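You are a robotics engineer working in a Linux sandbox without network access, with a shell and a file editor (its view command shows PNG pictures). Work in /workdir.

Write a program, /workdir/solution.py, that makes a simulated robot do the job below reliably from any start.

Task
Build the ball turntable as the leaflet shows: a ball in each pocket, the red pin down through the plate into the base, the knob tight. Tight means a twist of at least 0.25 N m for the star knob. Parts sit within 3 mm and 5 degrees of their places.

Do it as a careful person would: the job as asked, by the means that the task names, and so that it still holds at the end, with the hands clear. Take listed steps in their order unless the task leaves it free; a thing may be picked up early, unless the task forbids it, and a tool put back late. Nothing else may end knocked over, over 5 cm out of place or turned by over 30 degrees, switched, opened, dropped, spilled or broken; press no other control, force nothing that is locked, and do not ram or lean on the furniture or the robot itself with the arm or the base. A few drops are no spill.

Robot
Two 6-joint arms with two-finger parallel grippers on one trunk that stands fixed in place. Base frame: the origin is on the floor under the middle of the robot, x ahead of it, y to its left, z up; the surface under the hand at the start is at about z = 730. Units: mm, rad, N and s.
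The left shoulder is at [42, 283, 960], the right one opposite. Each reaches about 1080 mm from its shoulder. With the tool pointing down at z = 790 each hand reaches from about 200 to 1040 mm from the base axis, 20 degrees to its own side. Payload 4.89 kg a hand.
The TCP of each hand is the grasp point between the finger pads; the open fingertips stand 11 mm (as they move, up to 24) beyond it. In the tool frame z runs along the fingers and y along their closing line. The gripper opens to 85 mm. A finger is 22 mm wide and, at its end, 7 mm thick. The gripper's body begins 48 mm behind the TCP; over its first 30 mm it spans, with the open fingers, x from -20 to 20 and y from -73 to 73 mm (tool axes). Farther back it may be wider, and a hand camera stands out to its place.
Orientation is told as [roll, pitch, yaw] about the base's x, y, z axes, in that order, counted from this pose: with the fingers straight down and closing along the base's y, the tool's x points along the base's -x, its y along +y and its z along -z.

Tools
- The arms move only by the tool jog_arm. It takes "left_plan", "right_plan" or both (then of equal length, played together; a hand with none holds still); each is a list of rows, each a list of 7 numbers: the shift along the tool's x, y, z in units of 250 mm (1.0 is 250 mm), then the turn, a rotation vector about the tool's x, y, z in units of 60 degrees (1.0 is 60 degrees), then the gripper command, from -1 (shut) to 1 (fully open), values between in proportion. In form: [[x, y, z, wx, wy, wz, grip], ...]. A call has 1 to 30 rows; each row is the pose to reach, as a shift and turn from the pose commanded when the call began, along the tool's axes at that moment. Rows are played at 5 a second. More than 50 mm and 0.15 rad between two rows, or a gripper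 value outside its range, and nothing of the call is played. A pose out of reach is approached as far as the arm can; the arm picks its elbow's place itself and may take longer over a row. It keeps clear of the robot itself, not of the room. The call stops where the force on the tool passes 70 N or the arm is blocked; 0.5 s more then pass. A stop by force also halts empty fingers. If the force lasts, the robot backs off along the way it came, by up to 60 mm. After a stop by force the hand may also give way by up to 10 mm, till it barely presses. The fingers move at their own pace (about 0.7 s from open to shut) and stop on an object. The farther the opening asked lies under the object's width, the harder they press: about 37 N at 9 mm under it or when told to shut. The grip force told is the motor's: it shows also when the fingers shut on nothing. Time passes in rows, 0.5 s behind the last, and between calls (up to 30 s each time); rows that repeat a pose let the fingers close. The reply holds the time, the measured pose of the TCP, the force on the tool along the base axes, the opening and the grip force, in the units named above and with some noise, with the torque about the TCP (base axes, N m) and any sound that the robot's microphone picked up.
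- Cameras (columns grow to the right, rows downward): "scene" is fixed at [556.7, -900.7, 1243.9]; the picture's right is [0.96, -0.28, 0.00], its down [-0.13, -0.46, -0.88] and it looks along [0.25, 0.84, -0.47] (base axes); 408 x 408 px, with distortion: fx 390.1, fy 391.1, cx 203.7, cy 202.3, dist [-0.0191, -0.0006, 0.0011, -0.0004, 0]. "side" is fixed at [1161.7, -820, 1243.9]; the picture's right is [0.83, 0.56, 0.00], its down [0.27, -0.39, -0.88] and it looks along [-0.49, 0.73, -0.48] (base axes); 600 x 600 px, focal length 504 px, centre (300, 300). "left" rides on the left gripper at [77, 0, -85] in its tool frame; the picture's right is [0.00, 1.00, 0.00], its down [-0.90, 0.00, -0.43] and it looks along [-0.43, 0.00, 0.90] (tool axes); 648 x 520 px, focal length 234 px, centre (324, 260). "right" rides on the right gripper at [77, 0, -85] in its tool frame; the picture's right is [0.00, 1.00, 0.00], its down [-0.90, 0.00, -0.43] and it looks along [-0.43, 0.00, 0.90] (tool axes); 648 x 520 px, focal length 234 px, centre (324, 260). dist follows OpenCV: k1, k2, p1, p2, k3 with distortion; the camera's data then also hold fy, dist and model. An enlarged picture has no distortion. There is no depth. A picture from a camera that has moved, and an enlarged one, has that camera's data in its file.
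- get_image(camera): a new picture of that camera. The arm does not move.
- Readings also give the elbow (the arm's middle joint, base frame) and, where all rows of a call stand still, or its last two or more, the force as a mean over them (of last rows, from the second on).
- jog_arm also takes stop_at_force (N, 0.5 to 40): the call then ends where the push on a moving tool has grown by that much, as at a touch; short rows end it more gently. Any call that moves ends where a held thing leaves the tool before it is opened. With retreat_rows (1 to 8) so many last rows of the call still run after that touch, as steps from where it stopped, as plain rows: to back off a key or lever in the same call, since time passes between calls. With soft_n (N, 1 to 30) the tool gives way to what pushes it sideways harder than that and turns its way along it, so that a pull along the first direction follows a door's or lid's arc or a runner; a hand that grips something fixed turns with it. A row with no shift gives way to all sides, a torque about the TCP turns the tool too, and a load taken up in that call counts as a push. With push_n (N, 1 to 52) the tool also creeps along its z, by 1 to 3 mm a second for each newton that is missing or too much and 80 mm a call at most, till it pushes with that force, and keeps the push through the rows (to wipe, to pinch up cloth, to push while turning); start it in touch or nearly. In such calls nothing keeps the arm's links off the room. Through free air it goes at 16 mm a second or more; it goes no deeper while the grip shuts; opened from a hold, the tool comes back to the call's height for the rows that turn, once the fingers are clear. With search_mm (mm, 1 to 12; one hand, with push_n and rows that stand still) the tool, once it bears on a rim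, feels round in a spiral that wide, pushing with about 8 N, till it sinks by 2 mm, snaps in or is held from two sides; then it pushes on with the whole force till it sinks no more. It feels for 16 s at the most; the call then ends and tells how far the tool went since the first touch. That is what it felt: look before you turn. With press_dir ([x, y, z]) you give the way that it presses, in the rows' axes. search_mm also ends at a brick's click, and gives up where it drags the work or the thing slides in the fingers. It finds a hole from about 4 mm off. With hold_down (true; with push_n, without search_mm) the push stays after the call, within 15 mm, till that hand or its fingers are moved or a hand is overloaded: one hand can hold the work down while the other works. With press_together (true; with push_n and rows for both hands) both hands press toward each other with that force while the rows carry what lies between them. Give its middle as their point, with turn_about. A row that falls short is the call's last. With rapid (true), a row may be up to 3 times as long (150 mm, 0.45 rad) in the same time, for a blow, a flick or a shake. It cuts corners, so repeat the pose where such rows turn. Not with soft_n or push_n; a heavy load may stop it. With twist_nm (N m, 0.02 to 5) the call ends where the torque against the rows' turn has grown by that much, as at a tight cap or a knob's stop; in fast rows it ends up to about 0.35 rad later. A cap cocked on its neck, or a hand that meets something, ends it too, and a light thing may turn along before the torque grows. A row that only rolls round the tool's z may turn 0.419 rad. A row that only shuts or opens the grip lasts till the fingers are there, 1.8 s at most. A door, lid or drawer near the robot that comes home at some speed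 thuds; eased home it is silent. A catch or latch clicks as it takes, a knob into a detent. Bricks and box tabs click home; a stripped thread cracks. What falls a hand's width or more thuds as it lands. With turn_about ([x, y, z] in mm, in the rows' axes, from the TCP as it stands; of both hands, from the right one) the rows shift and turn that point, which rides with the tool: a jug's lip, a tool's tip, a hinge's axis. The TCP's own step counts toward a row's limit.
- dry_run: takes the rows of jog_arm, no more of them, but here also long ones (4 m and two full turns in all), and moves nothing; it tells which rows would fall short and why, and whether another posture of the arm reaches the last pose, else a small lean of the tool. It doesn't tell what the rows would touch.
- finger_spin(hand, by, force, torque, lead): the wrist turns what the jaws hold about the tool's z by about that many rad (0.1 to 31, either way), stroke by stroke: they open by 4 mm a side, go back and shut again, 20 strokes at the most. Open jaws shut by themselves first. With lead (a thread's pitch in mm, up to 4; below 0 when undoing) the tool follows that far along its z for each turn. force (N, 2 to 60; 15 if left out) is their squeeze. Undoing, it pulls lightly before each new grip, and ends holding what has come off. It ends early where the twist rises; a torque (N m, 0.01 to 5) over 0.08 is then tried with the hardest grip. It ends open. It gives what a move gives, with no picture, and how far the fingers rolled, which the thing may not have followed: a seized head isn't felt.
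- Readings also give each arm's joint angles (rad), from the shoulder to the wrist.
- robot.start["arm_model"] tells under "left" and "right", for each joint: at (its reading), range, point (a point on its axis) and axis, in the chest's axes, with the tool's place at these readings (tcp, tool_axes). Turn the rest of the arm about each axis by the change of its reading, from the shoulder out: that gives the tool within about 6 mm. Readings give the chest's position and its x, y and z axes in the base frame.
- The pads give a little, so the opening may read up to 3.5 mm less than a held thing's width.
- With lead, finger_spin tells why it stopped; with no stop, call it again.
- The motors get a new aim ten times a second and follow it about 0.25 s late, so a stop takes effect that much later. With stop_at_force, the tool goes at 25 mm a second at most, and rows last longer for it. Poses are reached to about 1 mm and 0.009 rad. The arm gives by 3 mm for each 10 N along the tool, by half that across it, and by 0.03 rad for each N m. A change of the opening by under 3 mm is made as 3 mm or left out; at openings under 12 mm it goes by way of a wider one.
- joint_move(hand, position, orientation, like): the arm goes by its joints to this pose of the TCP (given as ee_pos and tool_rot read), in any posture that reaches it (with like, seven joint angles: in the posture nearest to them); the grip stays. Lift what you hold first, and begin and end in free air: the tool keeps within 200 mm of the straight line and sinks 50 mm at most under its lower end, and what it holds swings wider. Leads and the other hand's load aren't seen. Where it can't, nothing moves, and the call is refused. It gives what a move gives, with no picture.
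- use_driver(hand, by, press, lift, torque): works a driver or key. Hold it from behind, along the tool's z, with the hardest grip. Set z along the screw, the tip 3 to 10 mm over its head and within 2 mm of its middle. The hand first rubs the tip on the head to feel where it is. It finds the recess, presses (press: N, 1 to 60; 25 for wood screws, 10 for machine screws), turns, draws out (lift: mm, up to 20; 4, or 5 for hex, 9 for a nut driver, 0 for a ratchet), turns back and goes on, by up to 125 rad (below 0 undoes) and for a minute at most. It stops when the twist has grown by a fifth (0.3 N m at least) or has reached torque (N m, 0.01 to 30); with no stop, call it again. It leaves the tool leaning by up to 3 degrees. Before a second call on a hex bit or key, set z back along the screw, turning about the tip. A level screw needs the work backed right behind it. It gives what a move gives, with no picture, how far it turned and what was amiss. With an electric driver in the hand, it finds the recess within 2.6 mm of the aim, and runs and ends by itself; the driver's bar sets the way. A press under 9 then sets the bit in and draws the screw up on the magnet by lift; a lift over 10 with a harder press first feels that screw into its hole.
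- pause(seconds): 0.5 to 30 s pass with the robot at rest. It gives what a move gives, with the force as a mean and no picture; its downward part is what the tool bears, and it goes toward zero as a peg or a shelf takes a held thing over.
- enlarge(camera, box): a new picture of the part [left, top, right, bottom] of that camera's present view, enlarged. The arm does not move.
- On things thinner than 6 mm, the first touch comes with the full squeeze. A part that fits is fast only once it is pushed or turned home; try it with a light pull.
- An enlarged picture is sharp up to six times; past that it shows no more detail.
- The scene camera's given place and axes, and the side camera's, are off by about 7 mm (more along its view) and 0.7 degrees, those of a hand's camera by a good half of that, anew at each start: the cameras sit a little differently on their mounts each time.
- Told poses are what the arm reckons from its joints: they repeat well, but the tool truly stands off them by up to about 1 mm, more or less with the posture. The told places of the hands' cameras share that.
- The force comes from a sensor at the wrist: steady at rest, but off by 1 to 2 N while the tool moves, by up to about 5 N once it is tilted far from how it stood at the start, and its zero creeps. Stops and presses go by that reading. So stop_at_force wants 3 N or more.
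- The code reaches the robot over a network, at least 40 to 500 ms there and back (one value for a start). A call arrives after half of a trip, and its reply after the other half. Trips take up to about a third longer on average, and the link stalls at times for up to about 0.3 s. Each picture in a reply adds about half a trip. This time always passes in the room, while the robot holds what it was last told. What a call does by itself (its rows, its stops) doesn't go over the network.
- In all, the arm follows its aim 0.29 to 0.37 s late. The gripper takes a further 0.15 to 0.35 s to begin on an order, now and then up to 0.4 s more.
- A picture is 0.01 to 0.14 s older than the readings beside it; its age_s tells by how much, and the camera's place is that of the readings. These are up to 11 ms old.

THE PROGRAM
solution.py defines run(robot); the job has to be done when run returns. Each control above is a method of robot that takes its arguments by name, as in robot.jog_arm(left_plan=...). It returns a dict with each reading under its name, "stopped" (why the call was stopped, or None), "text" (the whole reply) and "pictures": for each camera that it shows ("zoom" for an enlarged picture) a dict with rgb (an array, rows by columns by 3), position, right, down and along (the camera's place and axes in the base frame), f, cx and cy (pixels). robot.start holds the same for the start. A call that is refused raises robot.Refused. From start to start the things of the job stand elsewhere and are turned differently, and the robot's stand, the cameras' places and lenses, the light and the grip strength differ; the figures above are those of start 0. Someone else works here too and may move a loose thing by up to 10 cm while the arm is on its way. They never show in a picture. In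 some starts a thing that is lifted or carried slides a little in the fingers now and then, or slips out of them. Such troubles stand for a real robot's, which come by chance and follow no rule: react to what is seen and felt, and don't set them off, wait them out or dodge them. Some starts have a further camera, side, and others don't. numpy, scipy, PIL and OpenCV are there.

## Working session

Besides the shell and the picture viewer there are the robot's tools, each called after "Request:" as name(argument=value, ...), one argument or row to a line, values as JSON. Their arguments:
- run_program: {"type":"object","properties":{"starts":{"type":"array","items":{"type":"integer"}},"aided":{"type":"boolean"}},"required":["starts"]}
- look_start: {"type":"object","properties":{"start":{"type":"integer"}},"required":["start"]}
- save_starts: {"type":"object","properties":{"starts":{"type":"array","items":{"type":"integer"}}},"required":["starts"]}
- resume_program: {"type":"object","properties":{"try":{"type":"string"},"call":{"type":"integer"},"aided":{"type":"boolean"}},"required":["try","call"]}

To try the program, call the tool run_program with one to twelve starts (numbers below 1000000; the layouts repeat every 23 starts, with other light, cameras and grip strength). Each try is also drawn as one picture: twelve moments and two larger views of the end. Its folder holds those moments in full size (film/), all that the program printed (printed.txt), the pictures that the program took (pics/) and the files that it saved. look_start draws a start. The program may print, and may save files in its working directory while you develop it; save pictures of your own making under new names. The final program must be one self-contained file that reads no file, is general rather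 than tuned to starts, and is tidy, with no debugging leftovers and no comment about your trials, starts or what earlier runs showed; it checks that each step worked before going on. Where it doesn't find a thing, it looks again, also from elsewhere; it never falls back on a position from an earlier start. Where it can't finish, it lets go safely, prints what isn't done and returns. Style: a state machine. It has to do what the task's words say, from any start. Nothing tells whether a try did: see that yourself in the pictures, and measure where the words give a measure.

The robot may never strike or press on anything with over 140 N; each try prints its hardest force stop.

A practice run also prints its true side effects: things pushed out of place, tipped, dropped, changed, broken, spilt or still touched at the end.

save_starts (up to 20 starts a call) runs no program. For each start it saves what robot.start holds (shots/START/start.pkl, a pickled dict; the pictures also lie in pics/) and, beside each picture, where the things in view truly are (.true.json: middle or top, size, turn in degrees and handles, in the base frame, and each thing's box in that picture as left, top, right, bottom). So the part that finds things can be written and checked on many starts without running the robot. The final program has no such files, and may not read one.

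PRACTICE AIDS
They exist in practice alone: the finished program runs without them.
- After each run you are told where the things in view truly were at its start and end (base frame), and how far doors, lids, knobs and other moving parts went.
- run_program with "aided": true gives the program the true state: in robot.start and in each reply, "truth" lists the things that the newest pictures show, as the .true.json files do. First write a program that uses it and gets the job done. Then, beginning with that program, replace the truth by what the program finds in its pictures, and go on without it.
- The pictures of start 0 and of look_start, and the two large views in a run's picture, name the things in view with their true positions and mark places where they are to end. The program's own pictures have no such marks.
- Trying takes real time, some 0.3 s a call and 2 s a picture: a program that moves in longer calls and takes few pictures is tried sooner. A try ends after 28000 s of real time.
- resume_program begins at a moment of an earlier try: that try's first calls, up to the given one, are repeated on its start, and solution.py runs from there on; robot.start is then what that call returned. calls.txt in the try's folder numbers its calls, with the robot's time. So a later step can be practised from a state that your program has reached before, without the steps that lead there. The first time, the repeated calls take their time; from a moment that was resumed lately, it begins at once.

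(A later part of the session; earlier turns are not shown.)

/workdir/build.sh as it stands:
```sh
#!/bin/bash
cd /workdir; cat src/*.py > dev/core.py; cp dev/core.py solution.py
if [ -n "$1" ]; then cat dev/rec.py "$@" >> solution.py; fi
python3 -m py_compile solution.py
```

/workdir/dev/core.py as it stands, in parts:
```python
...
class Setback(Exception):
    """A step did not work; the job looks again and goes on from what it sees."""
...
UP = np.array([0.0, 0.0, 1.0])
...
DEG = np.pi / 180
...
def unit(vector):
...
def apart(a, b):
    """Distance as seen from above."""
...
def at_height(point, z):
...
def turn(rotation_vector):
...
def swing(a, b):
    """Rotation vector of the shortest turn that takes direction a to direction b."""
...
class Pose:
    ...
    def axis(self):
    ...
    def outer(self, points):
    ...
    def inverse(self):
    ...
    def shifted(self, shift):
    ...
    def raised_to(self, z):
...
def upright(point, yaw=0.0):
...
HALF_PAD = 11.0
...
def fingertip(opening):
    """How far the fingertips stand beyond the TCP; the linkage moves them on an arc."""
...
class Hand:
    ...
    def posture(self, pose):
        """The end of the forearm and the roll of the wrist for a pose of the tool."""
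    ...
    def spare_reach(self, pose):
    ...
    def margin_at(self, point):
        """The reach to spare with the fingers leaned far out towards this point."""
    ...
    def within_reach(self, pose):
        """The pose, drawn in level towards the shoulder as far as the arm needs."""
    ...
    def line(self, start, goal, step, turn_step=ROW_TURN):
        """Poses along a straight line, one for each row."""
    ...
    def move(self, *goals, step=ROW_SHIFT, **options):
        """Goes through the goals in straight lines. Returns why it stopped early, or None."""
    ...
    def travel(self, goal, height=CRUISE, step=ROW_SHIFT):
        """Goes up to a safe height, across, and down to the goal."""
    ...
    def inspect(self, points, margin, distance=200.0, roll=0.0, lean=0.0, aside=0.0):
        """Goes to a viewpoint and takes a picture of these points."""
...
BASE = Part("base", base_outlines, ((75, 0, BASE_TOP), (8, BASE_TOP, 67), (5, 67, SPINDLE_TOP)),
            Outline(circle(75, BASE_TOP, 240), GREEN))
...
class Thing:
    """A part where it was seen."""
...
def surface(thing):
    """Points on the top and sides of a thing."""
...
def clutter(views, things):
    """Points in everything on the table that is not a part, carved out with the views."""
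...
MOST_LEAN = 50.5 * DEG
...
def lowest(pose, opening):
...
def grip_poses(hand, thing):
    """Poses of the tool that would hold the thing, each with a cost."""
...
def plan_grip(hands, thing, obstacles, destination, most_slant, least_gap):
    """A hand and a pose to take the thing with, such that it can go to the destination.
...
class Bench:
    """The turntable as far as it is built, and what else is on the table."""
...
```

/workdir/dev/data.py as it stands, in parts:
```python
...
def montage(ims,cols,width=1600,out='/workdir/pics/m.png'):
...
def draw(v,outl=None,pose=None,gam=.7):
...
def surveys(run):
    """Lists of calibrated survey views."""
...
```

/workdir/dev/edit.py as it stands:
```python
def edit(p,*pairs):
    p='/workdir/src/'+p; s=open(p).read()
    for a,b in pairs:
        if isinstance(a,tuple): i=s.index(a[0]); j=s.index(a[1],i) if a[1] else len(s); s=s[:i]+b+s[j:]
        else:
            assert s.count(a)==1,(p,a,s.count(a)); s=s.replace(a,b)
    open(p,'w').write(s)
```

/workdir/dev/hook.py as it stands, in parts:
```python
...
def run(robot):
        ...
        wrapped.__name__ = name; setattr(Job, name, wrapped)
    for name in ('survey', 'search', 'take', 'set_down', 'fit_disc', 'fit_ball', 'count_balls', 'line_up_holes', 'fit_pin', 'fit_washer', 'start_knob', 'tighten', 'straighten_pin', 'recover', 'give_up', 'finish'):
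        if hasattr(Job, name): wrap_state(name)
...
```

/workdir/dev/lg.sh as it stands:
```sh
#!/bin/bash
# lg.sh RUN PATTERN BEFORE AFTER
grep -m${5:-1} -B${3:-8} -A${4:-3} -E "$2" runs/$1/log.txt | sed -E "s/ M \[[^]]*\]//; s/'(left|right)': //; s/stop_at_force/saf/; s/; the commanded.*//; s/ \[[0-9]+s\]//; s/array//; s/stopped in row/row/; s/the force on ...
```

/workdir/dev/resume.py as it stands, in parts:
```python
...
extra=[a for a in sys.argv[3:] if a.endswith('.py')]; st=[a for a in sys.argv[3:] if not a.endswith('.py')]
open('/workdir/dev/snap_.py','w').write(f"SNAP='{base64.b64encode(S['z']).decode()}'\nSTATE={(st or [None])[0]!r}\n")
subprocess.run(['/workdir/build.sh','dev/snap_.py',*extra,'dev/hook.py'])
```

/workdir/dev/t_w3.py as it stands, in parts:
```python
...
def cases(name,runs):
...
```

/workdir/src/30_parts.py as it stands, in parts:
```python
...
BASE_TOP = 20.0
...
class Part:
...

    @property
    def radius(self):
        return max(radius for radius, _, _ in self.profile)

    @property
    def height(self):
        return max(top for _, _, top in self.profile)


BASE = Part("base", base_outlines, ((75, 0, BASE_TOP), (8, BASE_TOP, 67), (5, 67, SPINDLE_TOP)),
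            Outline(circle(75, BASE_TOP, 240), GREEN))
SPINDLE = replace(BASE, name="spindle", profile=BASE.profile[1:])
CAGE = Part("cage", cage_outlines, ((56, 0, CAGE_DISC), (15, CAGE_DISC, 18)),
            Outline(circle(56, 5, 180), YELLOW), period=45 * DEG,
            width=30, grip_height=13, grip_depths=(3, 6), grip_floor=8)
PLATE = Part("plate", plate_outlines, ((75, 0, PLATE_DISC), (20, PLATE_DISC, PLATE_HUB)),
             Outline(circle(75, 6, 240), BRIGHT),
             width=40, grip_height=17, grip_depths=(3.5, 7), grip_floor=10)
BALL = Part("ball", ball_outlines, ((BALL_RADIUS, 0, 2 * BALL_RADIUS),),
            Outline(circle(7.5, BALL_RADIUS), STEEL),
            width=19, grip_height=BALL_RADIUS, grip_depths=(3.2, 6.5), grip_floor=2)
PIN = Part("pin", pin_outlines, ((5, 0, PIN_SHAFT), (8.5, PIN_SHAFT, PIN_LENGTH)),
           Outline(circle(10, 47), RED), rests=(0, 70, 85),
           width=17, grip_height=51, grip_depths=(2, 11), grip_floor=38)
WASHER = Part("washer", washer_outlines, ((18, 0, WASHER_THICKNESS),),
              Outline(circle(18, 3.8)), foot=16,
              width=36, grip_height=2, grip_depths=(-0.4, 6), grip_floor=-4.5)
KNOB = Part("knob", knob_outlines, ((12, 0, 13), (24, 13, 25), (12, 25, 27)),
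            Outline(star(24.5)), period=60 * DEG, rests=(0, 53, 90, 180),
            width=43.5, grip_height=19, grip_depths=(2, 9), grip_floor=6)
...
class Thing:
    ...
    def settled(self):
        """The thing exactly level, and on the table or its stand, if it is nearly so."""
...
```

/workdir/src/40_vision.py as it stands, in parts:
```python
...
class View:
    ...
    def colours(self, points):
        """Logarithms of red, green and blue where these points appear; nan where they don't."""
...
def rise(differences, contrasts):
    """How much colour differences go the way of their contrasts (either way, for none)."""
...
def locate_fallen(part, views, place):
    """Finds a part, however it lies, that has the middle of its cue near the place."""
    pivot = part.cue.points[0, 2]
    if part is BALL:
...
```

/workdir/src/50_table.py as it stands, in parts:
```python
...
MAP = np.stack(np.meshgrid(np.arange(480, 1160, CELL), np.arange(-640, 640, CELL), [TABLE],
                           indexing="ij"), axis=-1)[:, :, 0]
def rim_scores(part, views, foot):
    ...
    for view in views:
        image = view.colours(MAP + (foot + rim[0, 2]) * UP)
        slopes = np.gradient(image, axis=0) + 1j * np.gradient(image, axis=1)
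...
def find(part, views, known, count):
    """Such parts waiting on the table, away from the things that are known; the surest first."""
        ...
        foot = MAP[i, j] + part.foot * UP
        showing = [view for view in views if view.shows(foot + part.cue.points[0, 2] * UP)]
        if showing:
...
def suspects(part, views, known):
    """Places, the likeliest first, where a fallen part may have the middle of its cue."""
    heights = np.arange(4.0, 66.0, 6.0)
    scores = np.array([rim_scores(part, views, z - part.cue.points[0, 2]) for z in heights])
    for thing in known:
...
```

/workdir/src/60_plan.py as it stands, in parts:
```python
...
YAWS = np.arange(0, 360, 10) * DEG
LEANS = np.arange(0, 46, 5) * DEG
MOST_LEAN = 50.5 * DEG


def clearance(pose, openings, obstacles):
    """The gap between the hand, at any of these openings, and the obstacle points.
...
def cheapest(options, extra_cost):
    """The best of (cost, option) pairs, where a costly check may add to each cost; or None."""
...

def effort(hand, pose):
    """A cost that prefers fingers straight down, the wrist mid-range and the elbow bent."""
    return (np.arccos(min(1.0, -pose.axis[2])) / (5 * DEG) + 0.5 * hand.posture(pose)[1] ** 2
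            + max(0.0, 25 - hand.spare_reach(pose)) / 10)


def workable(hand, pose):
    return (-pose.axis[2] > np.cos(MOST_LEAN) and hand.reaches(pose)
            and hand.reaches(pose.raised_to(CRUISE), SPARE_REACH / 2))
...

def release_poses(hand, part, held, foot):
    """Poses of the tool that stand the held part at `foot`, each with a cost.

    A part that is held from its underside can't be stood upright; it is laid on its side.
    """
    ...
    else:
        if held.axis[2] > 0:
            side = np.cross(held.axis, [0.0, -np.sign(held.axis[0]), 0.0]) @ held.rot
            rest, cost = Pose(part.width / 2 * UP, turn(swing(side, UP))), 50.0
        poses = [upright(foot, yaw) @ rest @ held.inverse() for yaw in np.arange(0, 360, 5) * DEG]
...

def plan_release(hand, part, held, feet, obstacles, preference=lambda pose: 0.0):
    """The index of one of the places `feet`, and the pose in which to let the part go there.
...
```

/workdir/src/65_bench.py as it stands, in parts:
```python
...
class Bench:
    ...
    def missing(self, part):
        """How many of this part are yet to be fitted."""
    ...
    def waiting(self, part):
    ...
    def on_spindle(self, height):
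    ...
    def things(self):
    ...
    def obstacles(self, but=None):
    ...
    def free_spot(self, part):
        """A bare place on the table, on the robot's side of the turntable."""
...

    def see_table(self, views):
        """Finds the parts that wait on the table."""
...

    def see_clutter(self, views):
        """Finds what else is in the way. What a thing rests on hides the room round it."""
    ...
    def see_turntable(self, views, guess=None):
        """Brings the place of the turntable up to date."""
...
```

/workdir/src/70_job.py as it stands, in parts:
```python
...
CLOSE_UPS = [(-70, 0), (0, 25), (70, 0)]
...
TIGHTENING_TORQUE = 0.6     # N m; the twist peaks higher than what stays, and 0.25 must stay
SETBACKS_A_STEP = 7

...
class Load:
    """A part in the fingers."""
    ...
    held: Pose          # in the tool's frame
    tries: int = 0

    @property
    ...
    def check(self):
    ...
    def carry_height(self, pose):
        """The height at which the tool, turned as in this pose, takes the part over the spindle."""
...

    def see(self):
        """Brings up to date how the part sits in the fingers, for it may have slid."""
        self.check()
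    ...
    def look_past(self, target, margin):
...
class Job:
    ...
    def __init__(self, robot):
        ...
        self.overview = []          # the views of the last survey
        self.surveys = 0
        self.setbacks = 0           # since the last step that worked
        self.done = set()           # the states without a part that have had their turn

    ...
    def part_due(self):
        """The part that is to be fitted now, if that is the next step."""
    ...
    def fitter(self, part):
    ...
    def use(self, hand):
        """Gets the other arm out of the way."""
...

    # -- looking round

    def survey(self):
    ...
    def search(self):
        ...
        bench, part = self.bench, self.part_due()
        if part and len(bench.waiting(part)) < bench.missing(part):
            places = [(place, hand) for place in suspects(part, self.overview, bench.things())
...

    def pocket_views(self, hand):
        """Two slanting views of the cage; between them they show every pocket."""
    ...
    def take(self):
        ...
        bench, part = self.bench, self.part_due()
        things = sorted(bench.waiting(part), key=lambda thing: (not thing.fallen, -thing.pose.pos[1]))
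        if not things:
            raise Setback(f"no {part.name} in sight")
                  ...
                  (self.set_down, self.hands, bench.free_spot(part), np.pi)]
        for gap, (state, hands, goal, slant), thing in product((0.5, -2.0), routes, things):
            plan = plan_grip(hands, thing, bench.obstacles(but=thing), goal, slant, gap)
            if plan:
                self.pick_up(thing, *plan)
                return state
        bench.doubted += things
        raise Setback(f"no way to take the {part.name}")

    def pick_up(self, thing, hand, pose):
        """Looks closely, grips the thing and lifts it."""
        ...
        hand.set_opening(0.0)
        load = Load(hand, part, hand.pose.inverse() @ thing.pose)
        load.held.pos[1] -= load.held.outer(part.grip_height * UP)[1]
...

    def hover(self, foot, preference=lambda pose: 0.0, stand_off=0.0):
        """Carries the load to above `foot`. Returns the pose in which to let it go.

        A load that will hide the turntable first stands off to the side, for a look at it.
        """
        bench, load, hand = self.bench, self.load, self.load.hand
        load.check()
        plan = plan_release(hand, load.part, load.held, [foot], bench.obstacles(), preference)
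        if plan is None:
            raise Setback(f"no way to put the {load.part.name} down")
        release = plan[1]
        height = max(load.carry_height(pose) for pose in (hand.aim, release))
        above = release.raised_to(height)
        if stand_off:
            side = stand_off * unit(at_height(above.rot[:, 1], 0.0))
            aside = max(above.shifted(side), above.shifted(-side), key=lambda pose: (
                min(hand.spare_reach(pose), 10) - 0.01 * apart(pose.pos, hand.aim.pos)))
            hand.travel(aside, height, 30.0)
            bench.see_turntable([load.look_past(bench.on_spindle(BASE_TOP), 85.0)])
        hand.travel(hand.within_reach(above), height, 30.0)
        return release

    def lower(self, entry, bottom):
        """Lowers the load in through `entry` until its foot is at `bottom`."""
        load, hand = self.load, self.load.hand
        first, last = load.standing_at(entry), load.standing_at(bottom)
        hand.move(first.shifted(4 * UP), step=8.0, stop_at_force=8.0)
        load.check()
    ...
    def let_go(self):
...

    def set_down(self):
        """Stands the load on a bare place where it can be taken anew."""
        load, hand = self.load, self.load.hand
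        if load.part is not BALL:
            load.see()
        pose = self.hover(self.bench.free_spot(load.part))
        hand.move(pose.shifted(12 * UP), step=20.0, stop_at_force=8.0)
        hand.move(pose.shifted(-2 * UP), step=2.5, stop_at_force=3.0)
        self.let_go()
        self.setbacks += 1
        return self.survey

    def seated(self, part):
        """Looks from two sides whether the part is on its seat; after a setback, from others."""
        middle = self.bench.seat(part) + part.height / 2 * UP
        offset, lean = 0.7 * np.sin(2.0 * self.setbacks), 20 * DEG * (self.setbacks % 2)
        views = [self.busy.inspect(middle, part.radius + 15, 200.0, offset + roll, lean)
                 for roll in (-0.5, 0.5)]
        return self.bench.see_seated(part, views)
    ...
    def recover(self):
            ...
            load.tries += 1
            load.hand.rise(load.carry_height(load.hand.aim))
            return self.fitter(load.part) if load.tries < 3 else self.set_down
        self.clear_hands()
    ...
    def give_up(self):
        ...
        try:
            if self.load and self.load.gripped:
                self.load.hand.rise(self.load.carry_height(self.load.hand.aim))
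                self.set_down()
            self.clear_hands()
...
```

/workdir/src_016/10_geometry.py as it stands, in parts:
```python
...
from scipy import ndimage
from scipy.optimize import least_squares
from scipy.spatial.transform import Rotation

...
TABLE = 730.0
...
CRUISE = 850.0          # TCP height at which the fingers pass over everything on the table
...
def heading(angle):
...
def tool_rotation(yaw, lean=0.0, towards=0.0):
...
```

```bash
cd /workdir && cat > /tmp/e.py <<'EOF'
import sys; sys.path.insert(0,'/workdir/dev')
from edit import edit
edit('30_parts.py',('''    @property
    def bottom(self):''','''    @property
    def cue_point(self):
        return self.pose.outer(self.part.cue_height * UP)

    @property
    def bottom(self):'''),
('''        return max(top for _, _, top in self.profile)
''','''        return max(top for _, _, top in self.profile)

    @property
    def cue_height(self):
        return self.cue.points[0, 2]
'''))
edit('40_vision.py',("pivot = part.cue.points[0, 2]","pivot = part.cue_height"))
edit('50_table.py',("view.colours(MAP + (foot + rim[0, 2]) * UP)","view.colours(MAP + (foot + part.cue_height) * UP)"),
 ("foot + part.cue.points[0, 2] * UP","foot + part.cue_height * UP"),("z - part.cue.points[0, 2]","z - part.cue_height"))
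edit('60_plan.py',(("def effort(","def workable"),'''def effort(hand, pose):
    """A cost that prefers fingers straight down, the wrist mid-range and the elbow bent."""
    lean = np.arccos(min(1.0, -pose.axis[2])) / DEG
    return (lean / 5 + max(0.0, lean - 40) ** 2 / 50 + 0.5 * hand.posture(pose)[1] ** 2
            + max(0.0, 25 - hand.spare_reach(pose)) / 10)


'''),
("rest, cost = Pose(part.width / 2 * UP, turn(swing(side, UP))), 50.0",
 "rest, cost = Pose((part.width / 2 + 4) * UP, turn(swing(side - 0.12 * UP, UP))), 50.0"))
edit('65_bench.py',(("    def see_table(","    def see_clutter"),'''    def in_doubt(self, thing):
        return any(doubt.part is thing.part and apart(doubt.middle, thing.middle) < 6
                   for doubt in self.doubted)

    def lacks(self, part):
        """Whether fewer of this part are known to wait than are yet to be fitted."""
        return sum(not self.in_doubt(thing) for thing in self.waiting(part)) < self.missing(part)

    def see_table(self, views):
        """Finds the parts that wait on the table."""
        self.loose = []
        for part in (CAGE, PLATE, PIN, WASHER, KNOB, BALL):
            count = self.missing(part)
            found = find(part, views, self.things(), count) if count else []
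            self.loose += [thing for thing in found if not self.in_doubt(thing)][:count]

'''))
edit('70_job.py',("SETBACKS_A_STEP = 7","SETBACKS_A_STEP = 9"),
("    tries: int = 0\n","    errand: callable = None     # the state that deals with it\n    tries: int = 0\n"),
("        self.surveys = 0\n","        self.surveys = 0\n        self.hunches = []           # where a part was put down since the last search\n"),
(("        if part and len(bench.waiting(part)) < bench.missing(part):","    def pocket_views"),'''        if part and bench.lacks(part):
            places = self.hunches + suspects(part, self.overview, bench.things())
            in_reach = [place for place in places if self.nearer_hand(place).margin_at(place) > 0]
            for place in in_reach[:9]:
                thing = self.look_for(part, place)
                if thing.support > 0.42 and all(apart(thing.middle, other.middle) > part.radius
                                                for other in bench.waiting(part)):
                    bench.loose.append(thing)
                if not bench.lacks(part):
                    break
        self.hunches = []
        bench.see_clutter(self.overview)
        return self.next_step

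    def look_for(self, part, place):
        """The best match for a fallen part in close views of a place."""
        hand = self.use(self.nearer_hand(place))
        views = [hand.inspect(place, part.radius + 25, 200.0, *np.radians(angles))
                 for angles in CLOSE_UPS]
        found = [locate_fallen(part, views, place)]
        if found[0].support > 0.3:
            found.append(locate_fallen(part, views, found[0].cue_point))
        return max(found, key=lambda thing: thing.support).settled()

'''),
('''    # -- looking round
''','''    def nearer_hand(self, place):
        return max(self.hands, key=lambda hand: hand.margin_at(place))

    # -- looking round
'''),
("things = sorted(bench.waiting(part), key=lambda thing: (not thing.fallen, -thing.pose.pos[1]))",
 '''things = sorted(bench.waiting(part), key=lambda thing: (
            bench.in_doubt(thing), not thing.fallen, -thing.pose.pos[1]))'''),
("for gap, (state, hands, goal, slant), thing in product((0.5, -2.0), routes, things):",
 "for gap, (errand, hands, goal, slant), thing in product((0.5, -2.0), routes, things):"),
('''                self.pick_up(thing, *plan)
                return state
''','''                self.pick_up(thing, *plan, errand)
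                return errand
'''),
("def pick_up(self, thing, hand, pose):","def pick_up(self, thing, hand, pose, errand):"),
("load = Load(hand, part, hand.pose.inverse() @ thing.pose)","load = Load(hand, part, hand.pose.inverse() @ thing.pose, errand)"),
(("    def hover(self","    def lower("),'''    def hover(self, foot, preference=lambda pose: 0.0, stand_off=0.0):
        """Carries the load to above `foot`, turned so that it can be let go there."""
        load = self.load
        load.check()
        plan = plan_release(load.hand, load.part, load.held, [foot], self.bench.obstacles(),
                            preference)
        if plan is None:
            raise Setback(f"no way to put the {load.part.name} down")
        self.carry(plan[1], stand_off)

    def carry(self, release, stand_off=0.0):
        """Carries the load to above the pose in which to let it go.

        A load that will hide the turntable first stands off to the side, for a look at it.
        """
        bench, load, hand = self.bench, self.load, self.load.hand
        height = max(load.carry_height(pose) for pose in (hand.aim, release))
        above = release.raised_to(height)
        if stand_off:
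            side = stand_off * unit(at_height(above.rot[:, 1], 0.0))
            aside = max(above.shifted(side), above.shifted(-side), key=lambda pose: (
                min(hand.spare_reach(pose), 10) - 0.01 * apart(pose.pos, hand.aim.pos)))
            hand.travel(aside, height, 30.0)
            bench.see_turntable([load.look_past(bench.on_spindle(BASE_TOP), 85.0)])
        hand.travel(hand.within_reach(above), height, 30.0)

'''),
(("    def set_down(self","    def seated("),'''    def set_down(self):
        """Puts the load on a bare place where it can be taken anew; upright, if that can be."""
        bench, load, hand = self.bench, self.load, self.load.hand
        if load.part is not BALL:
            load.see()
        spot = bench.free_spot(load.part)
        plan = plan_release(hand, load.part, load.held, [spot], bench.obstacles())
        as_held = hand.pose.shifted(spot - at_height(load.thing.middle, load.thing.bottom))
        pose = plan[1] if plan else as_held
        self.carry(pose)
        if not hand.move(pose.shifted(18 * UP), step=20.0, stop_at_force=8.0):
            hand.move(pose.shifted(-6 * UP), step=2.5, stop_at_force=3.0)
        self.hunches = [load.thing.cue_point]
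        self.let_go()
        self.setbacks += 1
        return self.survey

'''),
("return self.fitter(load.part) if load.tries < 3 else self.set_down","return load.errand if load.tries < 3 else self.set_down"),
("if self.load and self.load.gripped:\n                self.load.hand.rise(self.load.carry_height(self.load.hand.aim))\n                self.set_down()",
 "if self.load and self.load.gripped:\n                self.load.lift()\n                self.set_down()"),
("            load.hand.rise(load.carry_height(load.hand.aim))\n","            load.lift()\n"),
('''    def see(self):
        """Brings up to date how the part sits''','''    def lift(self):
        self.hand.rise(self.carry_height(self.hand.aim))

    def see(self):
        """Brings up to date how the part sits'''),
)
EOF
python3 /tmp/e.py && ./build.sh && grep -n "STATE" runs/017_start116/log.txt | tail -22 | head -12 | tr '\n' ' '; echo; grep -n "STATE" runs/017_start119/log.txt | sed -n '/recover 547/,$p' | tr '\n' ' '; echo;  grep "STATE" runs/017_start122/log.txt | sed -n '/fit_ball 212/,+3p' | tr '\n' ' '
```

```text
589:# STATE search 432 591:# STATE take 432 601:# STATE fit_washer 439 618:# STATE take 451 628:# STATE start_knob 458 633:# STATE recover 459 642:# STATE survey 466 664:# STATE search 486 673:# STATE take 493 684:# STATE set_down 501 688:# STATE recover 502 692:# STATE start_knob 505 
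745:# STATE recover 547 754:# STATE survey 554 776:# STATE search 574 784:# STATE take 580 794:# STATE set_down 587 804:# STATE survey 595 826:# STATE search 615 878:# STATE take 665 888:# STATE set_down 672 900:# STATE survey 680 922:# STATE search 700 930:# STATE take 706 941:# STATE set_down 714 952:# STATE survey 722 974:# STATE search 742 1006:# STATE take 772 1011:# STATE recover 774 1021:# STATE survey 782 1043:# STATE search 802 1063:# STATE take 820 1068:# STATE recover 822 1077:# STATE survey 829 1099:# STATE search 849 1159:# STATE take 907 1161:# STATE give_up 907 
# STATE fit_ball 212 # STATE recover 213 # STATE survey 216 # STATE search 241 
```

```bash
cd /workdir && cat > /tmp/e.py <<'EOF'
import sys; sys.path.insert(0,'/workdir/dev')
from edit import edit
edit('10_geometry.py',("from scipy.optimize import least_squares\n","from scipy.spatial import KDTree\n"))
edit('60_plan.py',('''def plan_release(''','''def plan_nudge(hands, thing, obstacles):
    """A hand, and poses between which its shut fingers push the thing into the open; or None."""
    body, nearest, options = surface(thing), KDTree(obstacles), []
    obstacles = obstacles[apart(obstacles, thing.middle) < 200]
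    for hand, angle, side in product(hands, YAWS, (-1, 1)):
        way = heading(angle)
        behind = thing.middle + (np.min((body - thing.middle) @ way) - 13) * way
        start = Pose(at_height(behind, TABLE + 2 + fingertip(0.0)),
                     tool_rotation(angle + side * np.pi / 2))
        end = start.shifted(NUDGE * way)
        room = [nearest.query(body + share * NUDGE * way)[0].min() for share in (0.25, 0.5, 1.0)]
        if min(room) > 2 and workable(hand, start) and workable(hand, end):
            options.append((effort(hand, start) - min(room[-1], 30), (hand, start, end)))

    def extra_cost(option):
        hand, start, end = option
        gap = min(clearance(pose, [0.0], obstacles) for pose in hand.line(start, end, 10) + [start])
        return 0.0 if gap > 1.5 else np.inf

    return cheapest(options, extra_cost)


def plan_release('''),("MOST_LEAN = 50.5 * DEG\n","MOST_LEAN = 50.5 * DEG\nNUDGE = 55.0\n"))
edit('70_job.py',('''        bench.doubted += things
        raise Setback(f"no way to take the {part.name}")
''','''        return self.nudge

    def nudge(self):
        """Pushes a part that lies too close to something for the fingers out into the open."""
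        bench, part = self.bench, self.part_due()
        for thing in bench.waiting(part):
            on_table = thing.support > 0.55 and thing.bottom < TABLE + 2
            plan = on_table and plan_nudge(self.hands, thing, bench.obstacles(but=thing))
            if plan:
                hand, start, end = plan
                self.use(hand).opening = 0.0
                hand.travel(start.raised_to(CRUISE))
                if hand.move(start, step=5.0, stop_at_force=4.0):
                    raise Setback(f"the fingers met something beside the {part.name}")
                hand.move(end, step=3.0, stop_at_force=6.0)
                hand.rise()
                return self.look_again(thing.cue_point + hand.pose.pos - start.raised_to(CRUISE).pos)
        bench.doubted += bench.waiting(part)
        raise Setback(f"no way to take the {part.name}")

    def look_again(self, place):
        """After moving a part to about this place."""
        self.hunches = [place]
        self.setbacks += 1
        return self.survey
'''),
('''        self.hunches = [load.thing.cue_point]
        self.let_go()
        self.setbacks += 1
        return self.survey
''','''        place = load.thing.cue_point
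        self.let_go()
        return self.look_again(place)
'''),
("return self.look_again(thing.cue_point + hand.pose.pos - start.raised_to(CRUISE).pos)","return self.look_again(thing.cue_point + 0.85 * (end.pos - start.pos))"),
("# where a part was put down since the last search","# where a part was moved to since the last search"))
EOF
grep -n least_squares src/*.py; python3 /tmp/e.py && sed -i "s/'take', 'set_down'/'take', 'nudge', 'set_down'/" dev/hook.py && grep "STATE" runs/017_start115/log.txt | sed -n '/fit_pin/,+4p' | tr '\n' ' '
```

```text
src/10_geometry.py:12:from scipy.optimize import least_squares
# STATE fit_pin 269 # STATE recover 270 # STATE survey 275 # STATE search 295 # STATE take 301 
```

```bash
cd /workdir && python3 dev/resume.py 017_start115 275
```

```text
survey
```

Request:
resume_program(
  try="017_start115",
  call=275,
  aided=true,
)

```text
start 115: the program ran to its end; ended at 2080 s after 594 calls; force stops 0; side effects: none; picture: runs/018_start115/film.png
truly, at the start (base frame, mm): ball cage middle [707.0, 87.0, 739.0], turned 8.0 degrees; steel ball middle [599.0, -295.0, 740.0], turned -1.0 degrees; steel ball middle [706.0, -27.0, 740.0], turned 142.0 degrees; steel ball middle [781.0, -413.0, 740.0], turned -150.0 degrees; steel ball middle [632.0, -116.0, 740.0], turned 65.0 degrees; steel ball middle [660.0, -158.0, 740.0], turned -80.0 degrees; steel ball middle [763.0, -458.0, 740.0], turned 72.0 degrees; steel ball middle [929.0, -398.0, 740.0], turned -89.0 degrees; steel ball middle [845.0, -378.0, 740.0], turned -158.0 degrees; turntable plate middle [879.0, 107.0, 742.0], turned 79.0 degrees; thrust washer middle [978.0, -214.0, 748.0], turned 19.0 degrees; index pin middle [947.0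, -331.0, 759.0], turned 84.0 degrees; star knob middle [997.0, -59.0, 743.0], turned -117.0 degrees; ball holder middle [770.0, -268.0, 735.0], turned -90.0 degrees; turntable base middle [850.0, -92.0, 768.0], turned -90.0 degrees
truly, at the end (base frame, mm): ball cage middle [850.0, -93.0, 759.0], turned -83.0 degrees; steel ball middle [809.0, -97.0, 759.0], turned -39.0 degrees; steel ball middle [855.0, -134.0, 759.0], turned 59.0 degrees; steel ball middle [824.0, -125.0, 759.0], turned 130.0 degrees; steel ball middle [846.0, -52.0, 759.0], turned -24.0 degrees; steel ball middle [891.0, -89.0, 759.0], turned -132.0 degrees; steel ball middle [876.0, -62.0, 759.0], turned 99.0 degrees; steel ball middle [819.0, -68.0, 759.0], turned 140.0 degrees; steel ball middle [882.0, -119.0, 759.0], turned -80.0 degrees; turntable plate middle [850.0, -93.0, 781.0], turned -91.0 degrees; thrust washer middle [978.0, -214.0, 748.0], turned 19.0 degrees; index pin middle [865.0, -175.0, 738.0], turned 121.0 degrees; star knob middle [997.0, -59.0, 743.0], turned -117.0 degrees; ball holder middle [770.0, -269.0, 735.0], turned -91.0 degrees
```

```bash
cd /workdir && grep -E "^# (PRINT|loose)" runs/018_start115/log.txt | cut -c1-260 | head -5; cd dev; cat > t_n1.py <<'EOF'
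from data import *
run='018_start115'
S=surveys(run)[0]; hands,V=views(run,'search'); V=V[:3]
b=Bench(); b.base=Thing(BASE,upright([850,-92.5,730])); b.fitted={CAGE:Thing(CAGE,upright([850,-92.5,750])),PLATE:Thing(PLATE,upright([850,-92.5,769]))}; b.filled=set(range(8))
b.see_table(S)
th=locate_fallen(PIN,V,np.array([865,-175,738.])+[0,0,0]); th=locate_fallen(PIN,V,suspects(PIN,S,b.things())[0]); print(th.support,th.pose.pos,th.pose.axis,th.bottom)
b.loose.append(th); b.see_clutter(S); O=b.obstacles(but=th)
body=surface(th); print('room now',KDTree(O).query(body)[0].min(), 'clutter near',b.clutter[apart(b.clutter,th.middle)<45][::6])
for a in np.arange(0,360,20)*DEG: print(round(a/DEG),[KDTree(O).query(body+s*55*heading(a))[0].min().round(1) for s in(.25,.5,1)],end='; ')
print(plan_nudge(list(hands.values()),th,O))
montage([draw(v,PIN.outlines,th.pose) for v in V],3,1500)
EOF
python3 t_n1.py
```

```text
# loose [('washer', [978, -214, 746], 0.57, np.float64(0.0)), ('knob', [997, -59, 730], 0.72, np.float64(0.0)), ('pin', [892, -167, 734], 0.71, np.float64(84.2))]
# PRINT nudge: no way to take the pin
# loose [('washer', [978, -214, 746], 0.58, np.float64(0.0)), ('knob', [997, -59, 730], 0.72, np.float64(0.0)), ('pin', [892, -167, 735], 0.73, np.float64(84.5))]
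# PRINT nudge: no way to take the pin
# loose [('washer', [978, -214, 746], 0.48, np.float64(0.0)), ('knob', [997, -59, 730], 0.63, np.float64(0.0)), ('pin', [892, -167, 734], 0.71, np.float64(84.0))]Traceback (most recent call last):
  File "/workdir/dev/t_n1.py", line 6, in <module>
    th=locate_fallen(PIN,V,np.array([865,-175,738.])+[0,0,0]); th=locate_fallen(PIN,V,suspects(PIN,S,b.things())[0]); print(th.support,th.pose.pos,th.pose.axis,th.bottom)
  File "/workdir/dev/core.py", line 776, in locate_fallen
    guesses.append((scores.max(), pose.shifted(shifts[scores.argmax()])))
                    ^^^^^^^^^^
AttributeError: 'float' object has no attribute 'max'
```

View /workdir/pics/m.png

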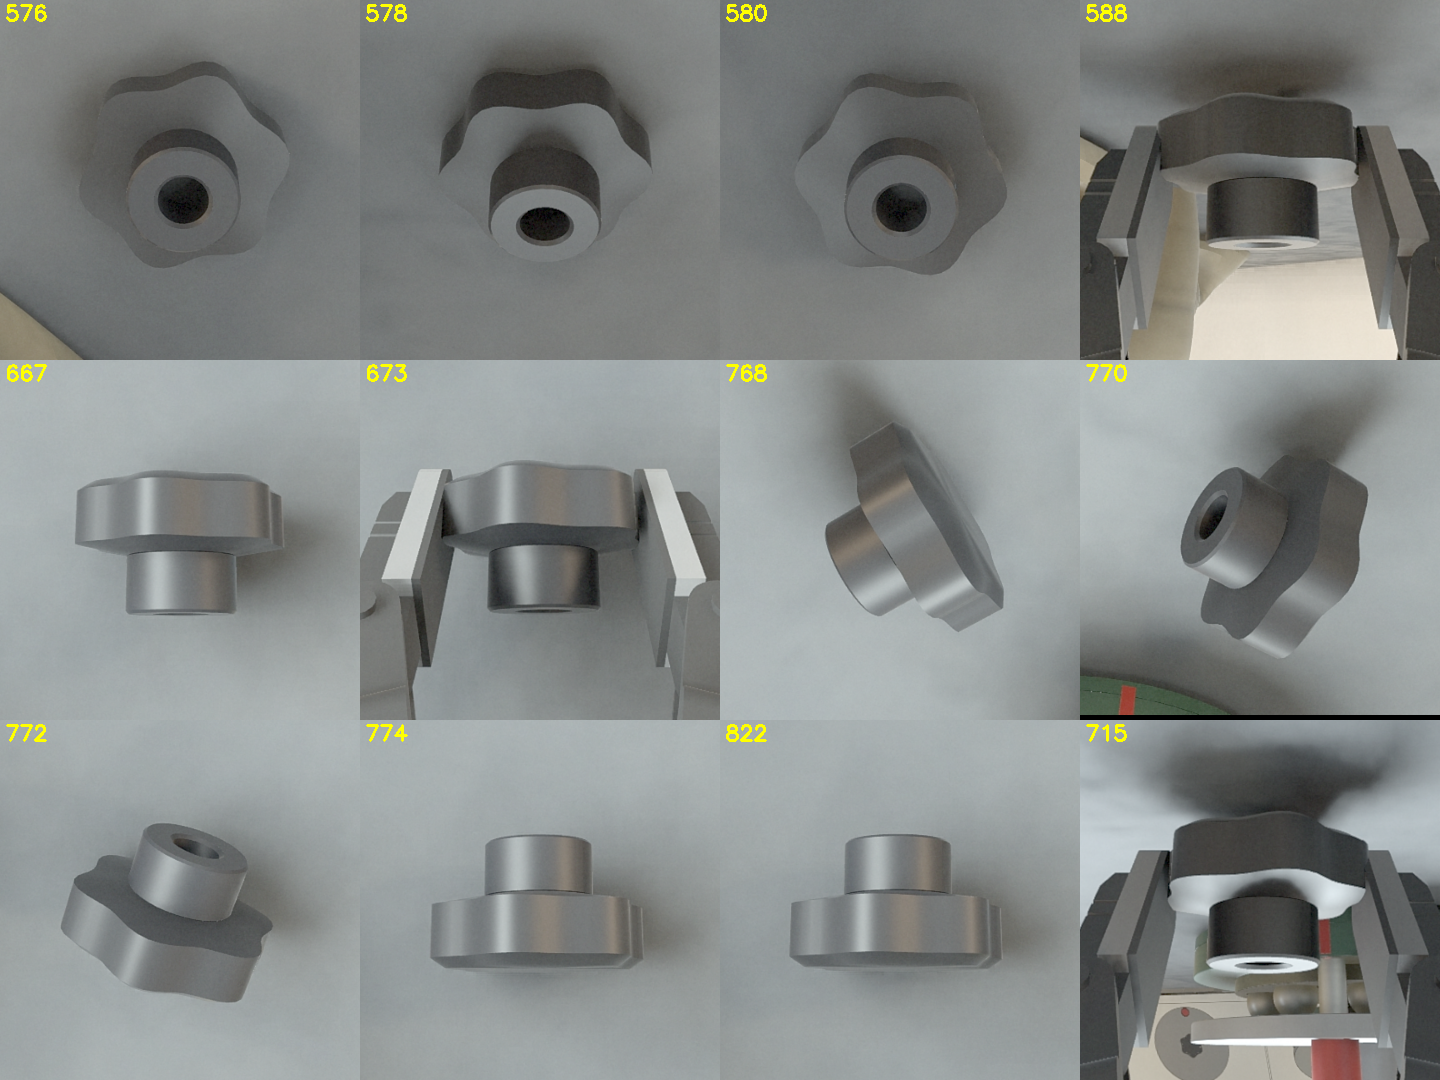

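```bash
cd /workdir/dev; sed -i "s/views(run,'search')/views(run,'look_for')/; s/^S=surveys(run)\[0\]/S=views(run,'survey')[1][:8]/" t_n1.py; python3 t_n1.py
```

```text
0.7142857142857143 [ 892.72 -167.58  734.81] [-0.96 -0.28  0.1 ] 729.8361749417363
room now 2.773545707942111 clutter near []
0 [np.float64(4.7), np.float64(8.3), np.float64(17.2)]; 20 [np.float64(0.7), np.float64(0.4), np.float64(0.2)]; 40 [np.float64(0.3), np.float64(0.7), np.float64(0.6)]; 60 [np.float64(0.5), np.float64(0.2), np.float64(0.5)]; 80 [np.float64(0.4), np.float64(1.5), np.float64(1.2)]; 100 [np.float64(0.5), np.float64(1.1), np.float64(1.2)]; 120 [np.float64(0.5), np.float64(0.8), np.float64(1.0)]; 140 [np.float64(0.5), np.float64(0.4), np.float64(0.5)]; 160 [np.float64(0.6), np.float64(0.4), np.float64(0.6)]; 180 [np.float64(0.8), np.float64(0.1), np.float64(1.1)]; 200 [np.float64(5.1), np.float64(6.4), np.float64(11.2)]; 220 [np.float64(9.7), np.float64(12.3), np.float64(0.4)]; 240 [np.float64(13.6), np.float64(6.2), np.float64(0.3)]; 260 [np.float64(16.2), np.float64(2.9), np.float64(0.2)]; 280 [np.float64(16.4), np.float64(2.9), np.float64(0.1)]; 300 [np.float64(15.2), np.float64(6.3), np.float64(0.4)]; 320 [np.float64(12.7), np.float64(12.3), np.float64(9.7)]; 340 [np.float64(9.0), np.float64(16.8), np.float64(8.6)]; None
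```

```bash
cd /workdir && cat > /tmp/e.py <<'EOF'
import sys; sys.path.insert(0,'/workdir/dev')
from edit import edit
edit('60_plan.py',(('def plan_nudge(','def plan_release('),'''def plan_nudge(hands, thing, obstacles):
    """A hand, and poses between which its shut fingers push the thing into the open; or None."""
    body, nearest, options = surface(thing), KDTree(obstacles), []
    obstacles = obstacles[apart(obstacles, thing.middle) < 200]
    for angle in YAWS:
        way = heading(angle)
        room = [nearest.query(body + share * NUDGE * way)[0].min() for share in (0.25, 0.5, 1.0)]
        rear = body[body @ way < np.min(body @ way) + 3].mean(axis=0)
        behind = at_height(rear - 14 * way, TABLE + 2 + fingertip(0.0))
        for hand, side, aside in product(hands, (-1, 1), (0, -5, 5)):
            rot = tool_rotation(angle + side * np.pi / 2)
            start, end = (Pose(behind + aside * rot[:, 0] + ahead * way, rot) for ahead in (0, NUDGE))
            if min(room) > 2 and workable(hand, start) and workable(hand, end):
                options.append((effort(hand, start) + abs(aside) - min(room[-1], 30),
                                (hand, start, end)))

    def extra_cost(option):
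        hand, start, end = option
        gap = min(clearance(pose, [0.0], obstacles) for pose in [start] + hand.line(start, end, 10))
        return 0.0 if gap > 1.5 else np.inf

    return cheapest(options, extra_cost)


'''))
EOF
python3 /tmp/e.py; ./build.sh; cd dev; python3 t_n1.py | tail -5 | sed 's/.*; //' | cut -c1-300; cd ..; python3 dev/resume.py 017_start115 275
```

```text
0.7142857142857143 [ 892.72 -167.58  734.81] [-0.96 -0.28  0.1 ] 729.8361749417363
room now 2.773545707942111 clutter near []
None
survey
```

```bash
cd /workdir/dev; cat >> t_n1.py <<'EOF'
h=hands['right']
for a in (340,350,0,10,190,200,210):
    way=heading(a*DEG); rear=body[body@way<np.min(body@way)+3].mean(axis=0); behind=at_height(rear-14*way,TABLE+2+fingertip(0.))
    for side in(-1,1):
        rot=tool_rotation(a*DEG+side*np.pi/2); s=Pose(behind,rot); e=s.shifted(55*way)
        print(a,side,behind,round(h.spare_reach(s)),round(h.spare_reach(e)),workable(h,s),workable(h,e),[round(clearance(p,[0.],O),1) for p in(s,s.shifted(27*way),e)])
EOF
python3 t_n1.py | tail -14
```

```text
340 -1 [ 821.74 -173.15  756.22] 127 82 True True [np.float64(-5.0), np.float64(-4.6), np.float64(-1.0)]
340 1 [ 821.74 -173.15  756.22] 127 82 True True [np.float64(-5.0), np.float64(-4.6), np.float64(-1.0)]
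350 -1 [ 821.38 -176.4   756.22] 128 78 True True [np.float64(-3.4), np.float64(-3.4), np.float64(-1.0)]
350 1 [ 821.38 -176.4   756.22] 128 78 True True [np.float64(-3.4), np.float64(-3.4), np.float64(-1.0)]
0 -1 [ 821.72 -180.73  756.22] 129 76 True True [np.float64(-2.2), np.float64(-2.7), np.float64(-2.4)]
0 1 [ 821.72 -180.73  756.22] 129 76 True True [np.float64(-2.2), np.float64(-2.7), np.float64(-2.4)]
10 -1 [ 822.95 -186.31  756.22] 129 74 True True [np.float64(-1.0), np.float64(-3.3), np.float64(-3.3)]
10 1 [ 822.95 -186.31  756.22] 129 74 True True [np.float64(-1.0), np.float64(-3.3), np.float64(-3.3)]
190 -1 [ 905.93 -165.31  756.22] 43 98 True True [np.float64(-4.9), np.float64(-5.0), np.float64(-5.0)]
190 1 [ 905.93 -165.31  756.22] 43 98 True True [np.float64(-4.9), np.float64(-5.0), np.float64(-5.0)]
200 -1 [ 905.3  -162.96  756.22] 43 98 True True [np.float64(-5.0), np.float64(-5.0), np.float64(-5.0)]
200 1 [ 905.3  -162.96  756.22] 43 98 True True [np.float64(-5.0), np.float64(-5.0), np.float64(-5.0)]
210 -1 [ 904.27 -160.74  756.22] 43 97 True True [np.float64(-4.8), np.float64(-4.8), np.float64(-1.1)]
210 1 [ 904.27 -160.74  756.22] 43 97 True True [np.float64(-4.8), np.float64(-4.8), np.float64(-1.1)]
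```

```bash
cd /workdir && cat > /tmp/e.py <<'EOF'
import sys; sys.path.insert(0,'/workdir/dev')
from edit import edit
edit('60_plan.py',(('        behind = at_height(rear','    def extra_cost(option):\n        hand, start'),'''        for hand, side, lean in product(hands, (-1, 1), np.radians([0, -20, 20])):
            rot = turn(lean * way) @ tool_rotation(angle + side * np.pi / 2)
            tips = at_height(rear - 14 * way, TABLE + 2 + HALF_PAD * abs(np.sin(lean)))
            start = Pose(tips - fingertip(0.0) * rot[:, 2], rot)
            end = start.shifted(NUDGE * way)
            if min(room) > 2 and workable(hand, start) and workable(hand, end):
                options.append((effort(hand, start) - min(room[-1], 30), (hand, start, end)))

'''))
edit('70_job.py',("hand.travel(start.raised_to(CRUISE))\n                if hand.move(start, step=5.0","hand.travel(start.shifted(-100 * start.axis))\n                if hand.move(start, step=5.0"),
("                hand.rise()\n                return self.look_again","                hand.move(hand.aim.shifted(-100 * end.axis - 0.1 * (end.pos - start.pos)), step=20.0)\n                return self.look_again"))
EOF
python3 /tmp/e.py; ./build.sh; cd dev; python3 t_n1.py | head -7 | sed 's/.*; //' | cut -c1-300; cd ..; python3 dev/resume.py 017_start115 275
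```

```text
0.7142857142857143 [ 892.72 -167.58  734.81] [-0.96 -0.28  0.1 ] 729.8361749417363
room now 2.773545707942111 clutter near []
(<core.Hand object at 0x7fc0958f4510>, Pose(pos=array([ 821.72, -189.01,  758.52]), rot=array([[-0.  , -1.  ,  0.  ],
       [-0.94,  0.  ,  0.34],
       [-0.34,  0.  , -0.94]])), Pose(pos=array([ 876.72, -189.01,  758.52]), rot=array([[-0.  , -1.  ,  0.  ],
       [-0.94,  0.  ,  0.34],
       [-0.34,  0.  , -0.94]])))
survey
```

Request:
resume_program(
  try="017_start115",
  call=275,
  aided=true,
)

```text
start 115: the program ran to its end; ended at 1389 s after 300 calls; force stops 0; side effects: none; picture: runs/019_start115/film.png
truly, at the start (base frame, mm): ball cage middle [707.0, 87.0, 739.0], turned 8.0 degrees; steel ball middle [599.0, -295.0, 740.0], turned -1.0 degrees; steel ball middle [706.0, -27.0, 740.0], turned 142.0 degrees; steel ball middle [781.0, -413.0, 740.0], turned -150.0 degrees; steel ball middle [632.0, -116.0, 740.0], turned 65.0 degrees; steel ball middle [660.0, -158.0, 740.0], turned -80.0 degrees; steel ball middle [763.0, -458.0, 740.0], turned 72.0 degrees; steel ball middle [929.0, -398.0, 740.0], turned -89.0 degrees; steel ball middle [845.0, -378.0, 740.0], turned -158.0 degrees; turntable plate middle [879.0, 107.0, 742.0], turned 79.0 degrees; thrust washer middle [978.0, -214.0, 748.0], turned 19.0 degrees; index pin middle [947.0, -331.0, 759.0], turned 84.0 degrees; star knob middle [997.0, -59.0, 743.0], turned -117.0 degrees; ball holder middle [770.0, -268.0, 735.0], turned -90.0 degrees; turntable base middle [850.0, -92.0, 768.0], turned -90.0 degrees
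truly, at the end (base frame, mm): ball cage middle [850.0, -93.0, 759.0], turned -83.0 degrees; turntable plate middle [850.0, -93.0, 781.0], turned -91.0 degrees; thrust washer middle [978.0, -214.0, 748.0], turned 19.0 degrees; index pin middle [1045.0, -173.0, 738.0], turned -132.0 degrees; star knob middle [997.0, -59.0, 743.0], turned -117.0 degrees; ball holder middle [770.0, -269.0, 735.0], turned -91.0 degrees
```

```bash
cd /workdir && grep -E "^# (PRINT|loose|STATE (take|nudge|set|fit)|MOVED|SLID|held|seen pick)" runs/019_start115/log.txt | sed -E "s/\('(washer|knob)'[^)]*\)\), //g" | cut -c1-180 | head -40; W=160 dev/lg.sh 019_start115 "STATE nudge" 0 7
```

```text
# loose [('pin', [892, -167, 735], 0.72, np.float64(84.5))]
# STATE take 301
# STATE nudge 301
# MOVED index pin [915.0, -166.0, 738.0] 118.0 90 last [ 865. -175.  738.]
# loose [('pin', [940, -152, 738], 0.83, np.float64(90.0))]
# STATE take 332
# STATE nudge 332
# MOVED index pin [959.0, -144.0, 738.0] 144.0 84 last [ 915. -166.  738.]
# loose [('pin', [980, -124, 734], 0.9, np.float64(84.4))]
# STATE take 364
# STATE nudge 364
# MOVED index pin [944.0, -182.0, 738.0] 127.0 84 last [ 959. -144.  738.]
# loose [('pin', [969, -169, 734], 0.89, np.float64(84.6))]
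# STATE take 396
# STATE nudge 396
# MOVED index pin [985.0, -156.0, 738.0] 94.0 90 last [ 944. -182.  738.]
# loose [('pin', [1013, -154, 738], 0.86, np.float64(89.9))]
# STATE take 428
# STATE nudge 428
# MOVED index pin [1014.0, -129.0, 739.0] -122.0 90 last [ 985. -156.  738.]
# loose [('pin', [1038, -144, 739], 0.91, np.float64(90.7))]
# STATE take 460
# STATE nudge 460
# PRINT nudge: no way to take the pin
# loose [('pin', [1038, -144, 739], 0.89, np.float64(90.5))]
# STATE take 541
# STATE nudge 541
# MOVED index pin [1045.0, -173.0, 738.0] -132.0 90 last [1014. -129.  739.]
# loose [('pin', [1066, -192, 738], 0.9, np.float64(90.3))]
# STATE take 572
# STATE nudge 572
# PRINT nudge: no way to take the pin
# PRINT Not done: fit the pin, fit the washer, fit the knob, tighten, straighten pin
# STATE nudge 301
302 782.9  {6} [821.7, -223.3, 851.9] [0.0, -0.35, 1.567] F [1.0, 0.4, 1.2] w 0.0 20.5 
303 787.8  {20, 'saf': 4.0} [821.8, -190.0, 757.6] [0.0, -0.35, 1.567] F [0.8, 0.3, 1.8] w 0.0 19.8 
304 788.8  {1, 'saf': 4.0} [821.9, -190.1, 757.9] [0.0, -0.35, 1.567] F [0.5, 0.1, 1.5] w 0.0 20.2 
305 793.7  {20, 'saf': 6.0} [876.5, -189.4, 757.9] [0.0, -0.35, 1.567] F [0.7, 0.0, 1.5] w 0.0 20.0 
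# MOVED index pin [915.0, -166.0, 738.0] 118.0 90 last [ 865. -175.  738.]
306 796.0  {7} [871.3, -223.9, 851.8] [0.0, -0.349, 1.576] F [0.6, 0.3, 0.8] w 0.0 20.2 
# STATE survey 306
```

```bash
cd /workdir/dev; cat > t_n2.py <<'EOF'
from data import *
import time
run='019_start115'
S=views(run,'survey')[1]; hands,V=views(run,'look_for'); H=list(hands.values())
b=Bench(); b.base=Thing(BASE,upright([850,-92.5,730])); b.fitted={CAGE:Thing(CAGE,upright([850,-92.5,750])),PLATE:Thing(PLATE,upright([850,-92.5,769]))}; b.filled=set(range(8))
b.see_table(S[:8]); L=list(b.loose); cases=[]
for i in range(0,21,3):
    vs=V[i:i+3]; t=np.array([t for t in vs[0].d['truth'] if t['name']=='index pin'][0]['centre'],float)
    th=locate_fallen(PIN,vs,t); th=locate_fallen(PIN,vs,th.cue_point)
    b.loose=L+[th]; s=[v for v in S if v.d['n']<vs[0].d['n']][-8:]; b.see_clutter(s); cases.append((th,b.obstacles(but=th),b.seat(PIN),b.free_spot(PIN)))
pickle.dump(cases,open('/tmp/pins.pkl','wb'))
EOF
python3 t_n2.py; cat > t_n3.py <<'EOF'
from data import *
hands,_=views('019_start115','none'); H=list(hands.values())
for th,O,seat,spot in pickle.load(open('/tmp/pins.pkl','rb')):
    th.part=PIN
    G=[(h,c,p) for h in H for c,p in grip_poses(h,th)]
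    print(round(th.support,2),th.middle,th.pose.axis,round(th.bottom,1),'grips',len(G),'high enough',sum(lowest(p,35)>=TABLE+1.5 for h,c,p in G),'clear',sum(clearance(p,(35,17),O[apart(O,th.middle)<140])>.5 for h,c,p in G),end=' ')
    for goal,sl in ((seat,MOST_LEAN),(spot,np.pi)):
        p=plan_grip(H,th,O,goal,sl,.5); print(p and (p[0].name,p[1].axis),end=' ')
    print()
EOF
sed -i 's/cases.append((th,/cases.append((Thing(None,th.pose,th.support),/' t_n2.py; python3 t_n2.py; python3 t_n3.py
```

```text
0.72 [ 864.69 -175.93  738.  ] [-0.96 -0.28  0.1 ] 730.2 grips 81 high enough 75 clear 0 None None 
0.82 [ 914.39 -166.02  738.62] [-0.88 -0.48  0.  ] 730.1 grips 84 high enough 83 clear 0 None None 
0.9 [ 958.82 -144.11  737.67] [-0.73 -0.68  0.1 ] 729.8 grips 70 high enough 66 clear 6 None None 
0.88 [ 943.47 -182.07  737.7 ] [-0.89 -0.44  0.1 ] 729.9 grips 85 high enough 82 clear 22 None None 
0.86 [ 984.43 -156.75  738.62] [-1.   -0.07  0.  ] 730.1 grips 15 high enough 14 clear 5 None None 
0.91 [1013.34 -129.17  738.76] [-0.84  0.54 -0.01] 729.9 grips 6 high enough 5 clear 0 None None 
0.88 [1013.35 -129.18  738.82] [-0.84  0.54 -0.01] 730.0 grips 6 high enough 5 clear 0 None None 
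```

```bash
cd /workdir && cat > /tmp/e.py <<'EOF'
import sys; sys.path.insert(0,'/workdir/dev')
from edit import edit
edit('60_plan.py',('''def release_poses(''','''def can_stand(held):
    """Whether a part that is held like this can be stood upright."""
    return -held.axis[2] > np.cos(MOST_LEAN)


def release_poses('''),
("    A part that is held from its underside can't be stood upright; it is laid on its side.","    A part that can't be stood upright is laid on its side."),
("if held.axis[2] > 0:","if not can_stand(held):"),
("options.append((effort(hand, start) - min(room[-1], 30), (hand, start, end)))","cost = effort(hand, start) - min(room[-1], 30) + 4 * way[0]\n                options.append((cost, (hand, start, end)))"))
edit('70_job.py',("        if plan is None:\n            raise Setback(f\"no way to put the {load.part.name} down\")","        if plan is None or not can_stand(load.held):\n            raise Setback(f\"no way to put the {load.part.name} down\")"))
EOF
python3 /tmp/e.py; ./build.sh; cd dev; python3 t_n3.py; cd ..;  python3 dev/resume.py 017_start115 275
```

```text
0.72 [ 864.69 -175.93  738.  ] [-0.96 -0.28  0.1 ] 730.2 grips 81 high enough 75 clear 0 None None 
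0.82 [ 914.39 -166.02  738.62] [-0.88 -0.48  0.  ] 730.1 grips 84 high enough 83 clear 0 None None 
0.9 [ 958.82 -144.11  737.67] [-0.73 -0.68  0.1 ] 729.8 grips 70 high enough 66 clear 6 None ('right', array([ 0.01,  0.23, -0.97])) 
0.88 [ 943.47 -182.07  737.7 ] [-0.89 -0.44  0.1 ] 729.9 grips 85 high enough 82 clear 22 None ('right', array([-0.05,  0.09, -0.99])) 
0.86 [ 984.43 -156.75  738.62] [-1.   -0.07  0.  ] 730.1 grips 15 high enough 14 clear 5 None ('right', array([ 0.17,  0.02, -0.99])) 
0.91 [1013.34 -129.17  738.76] [-0.84  0.54 -0.01] 729.9 grips 6 high enough 5 clear 0 None None 
0.88 [1013.35 -129.18  738.82] [-0.84  0.54 -0.01] 730.0 grips 6 high enough 5 clear 0 None None 
survey
```

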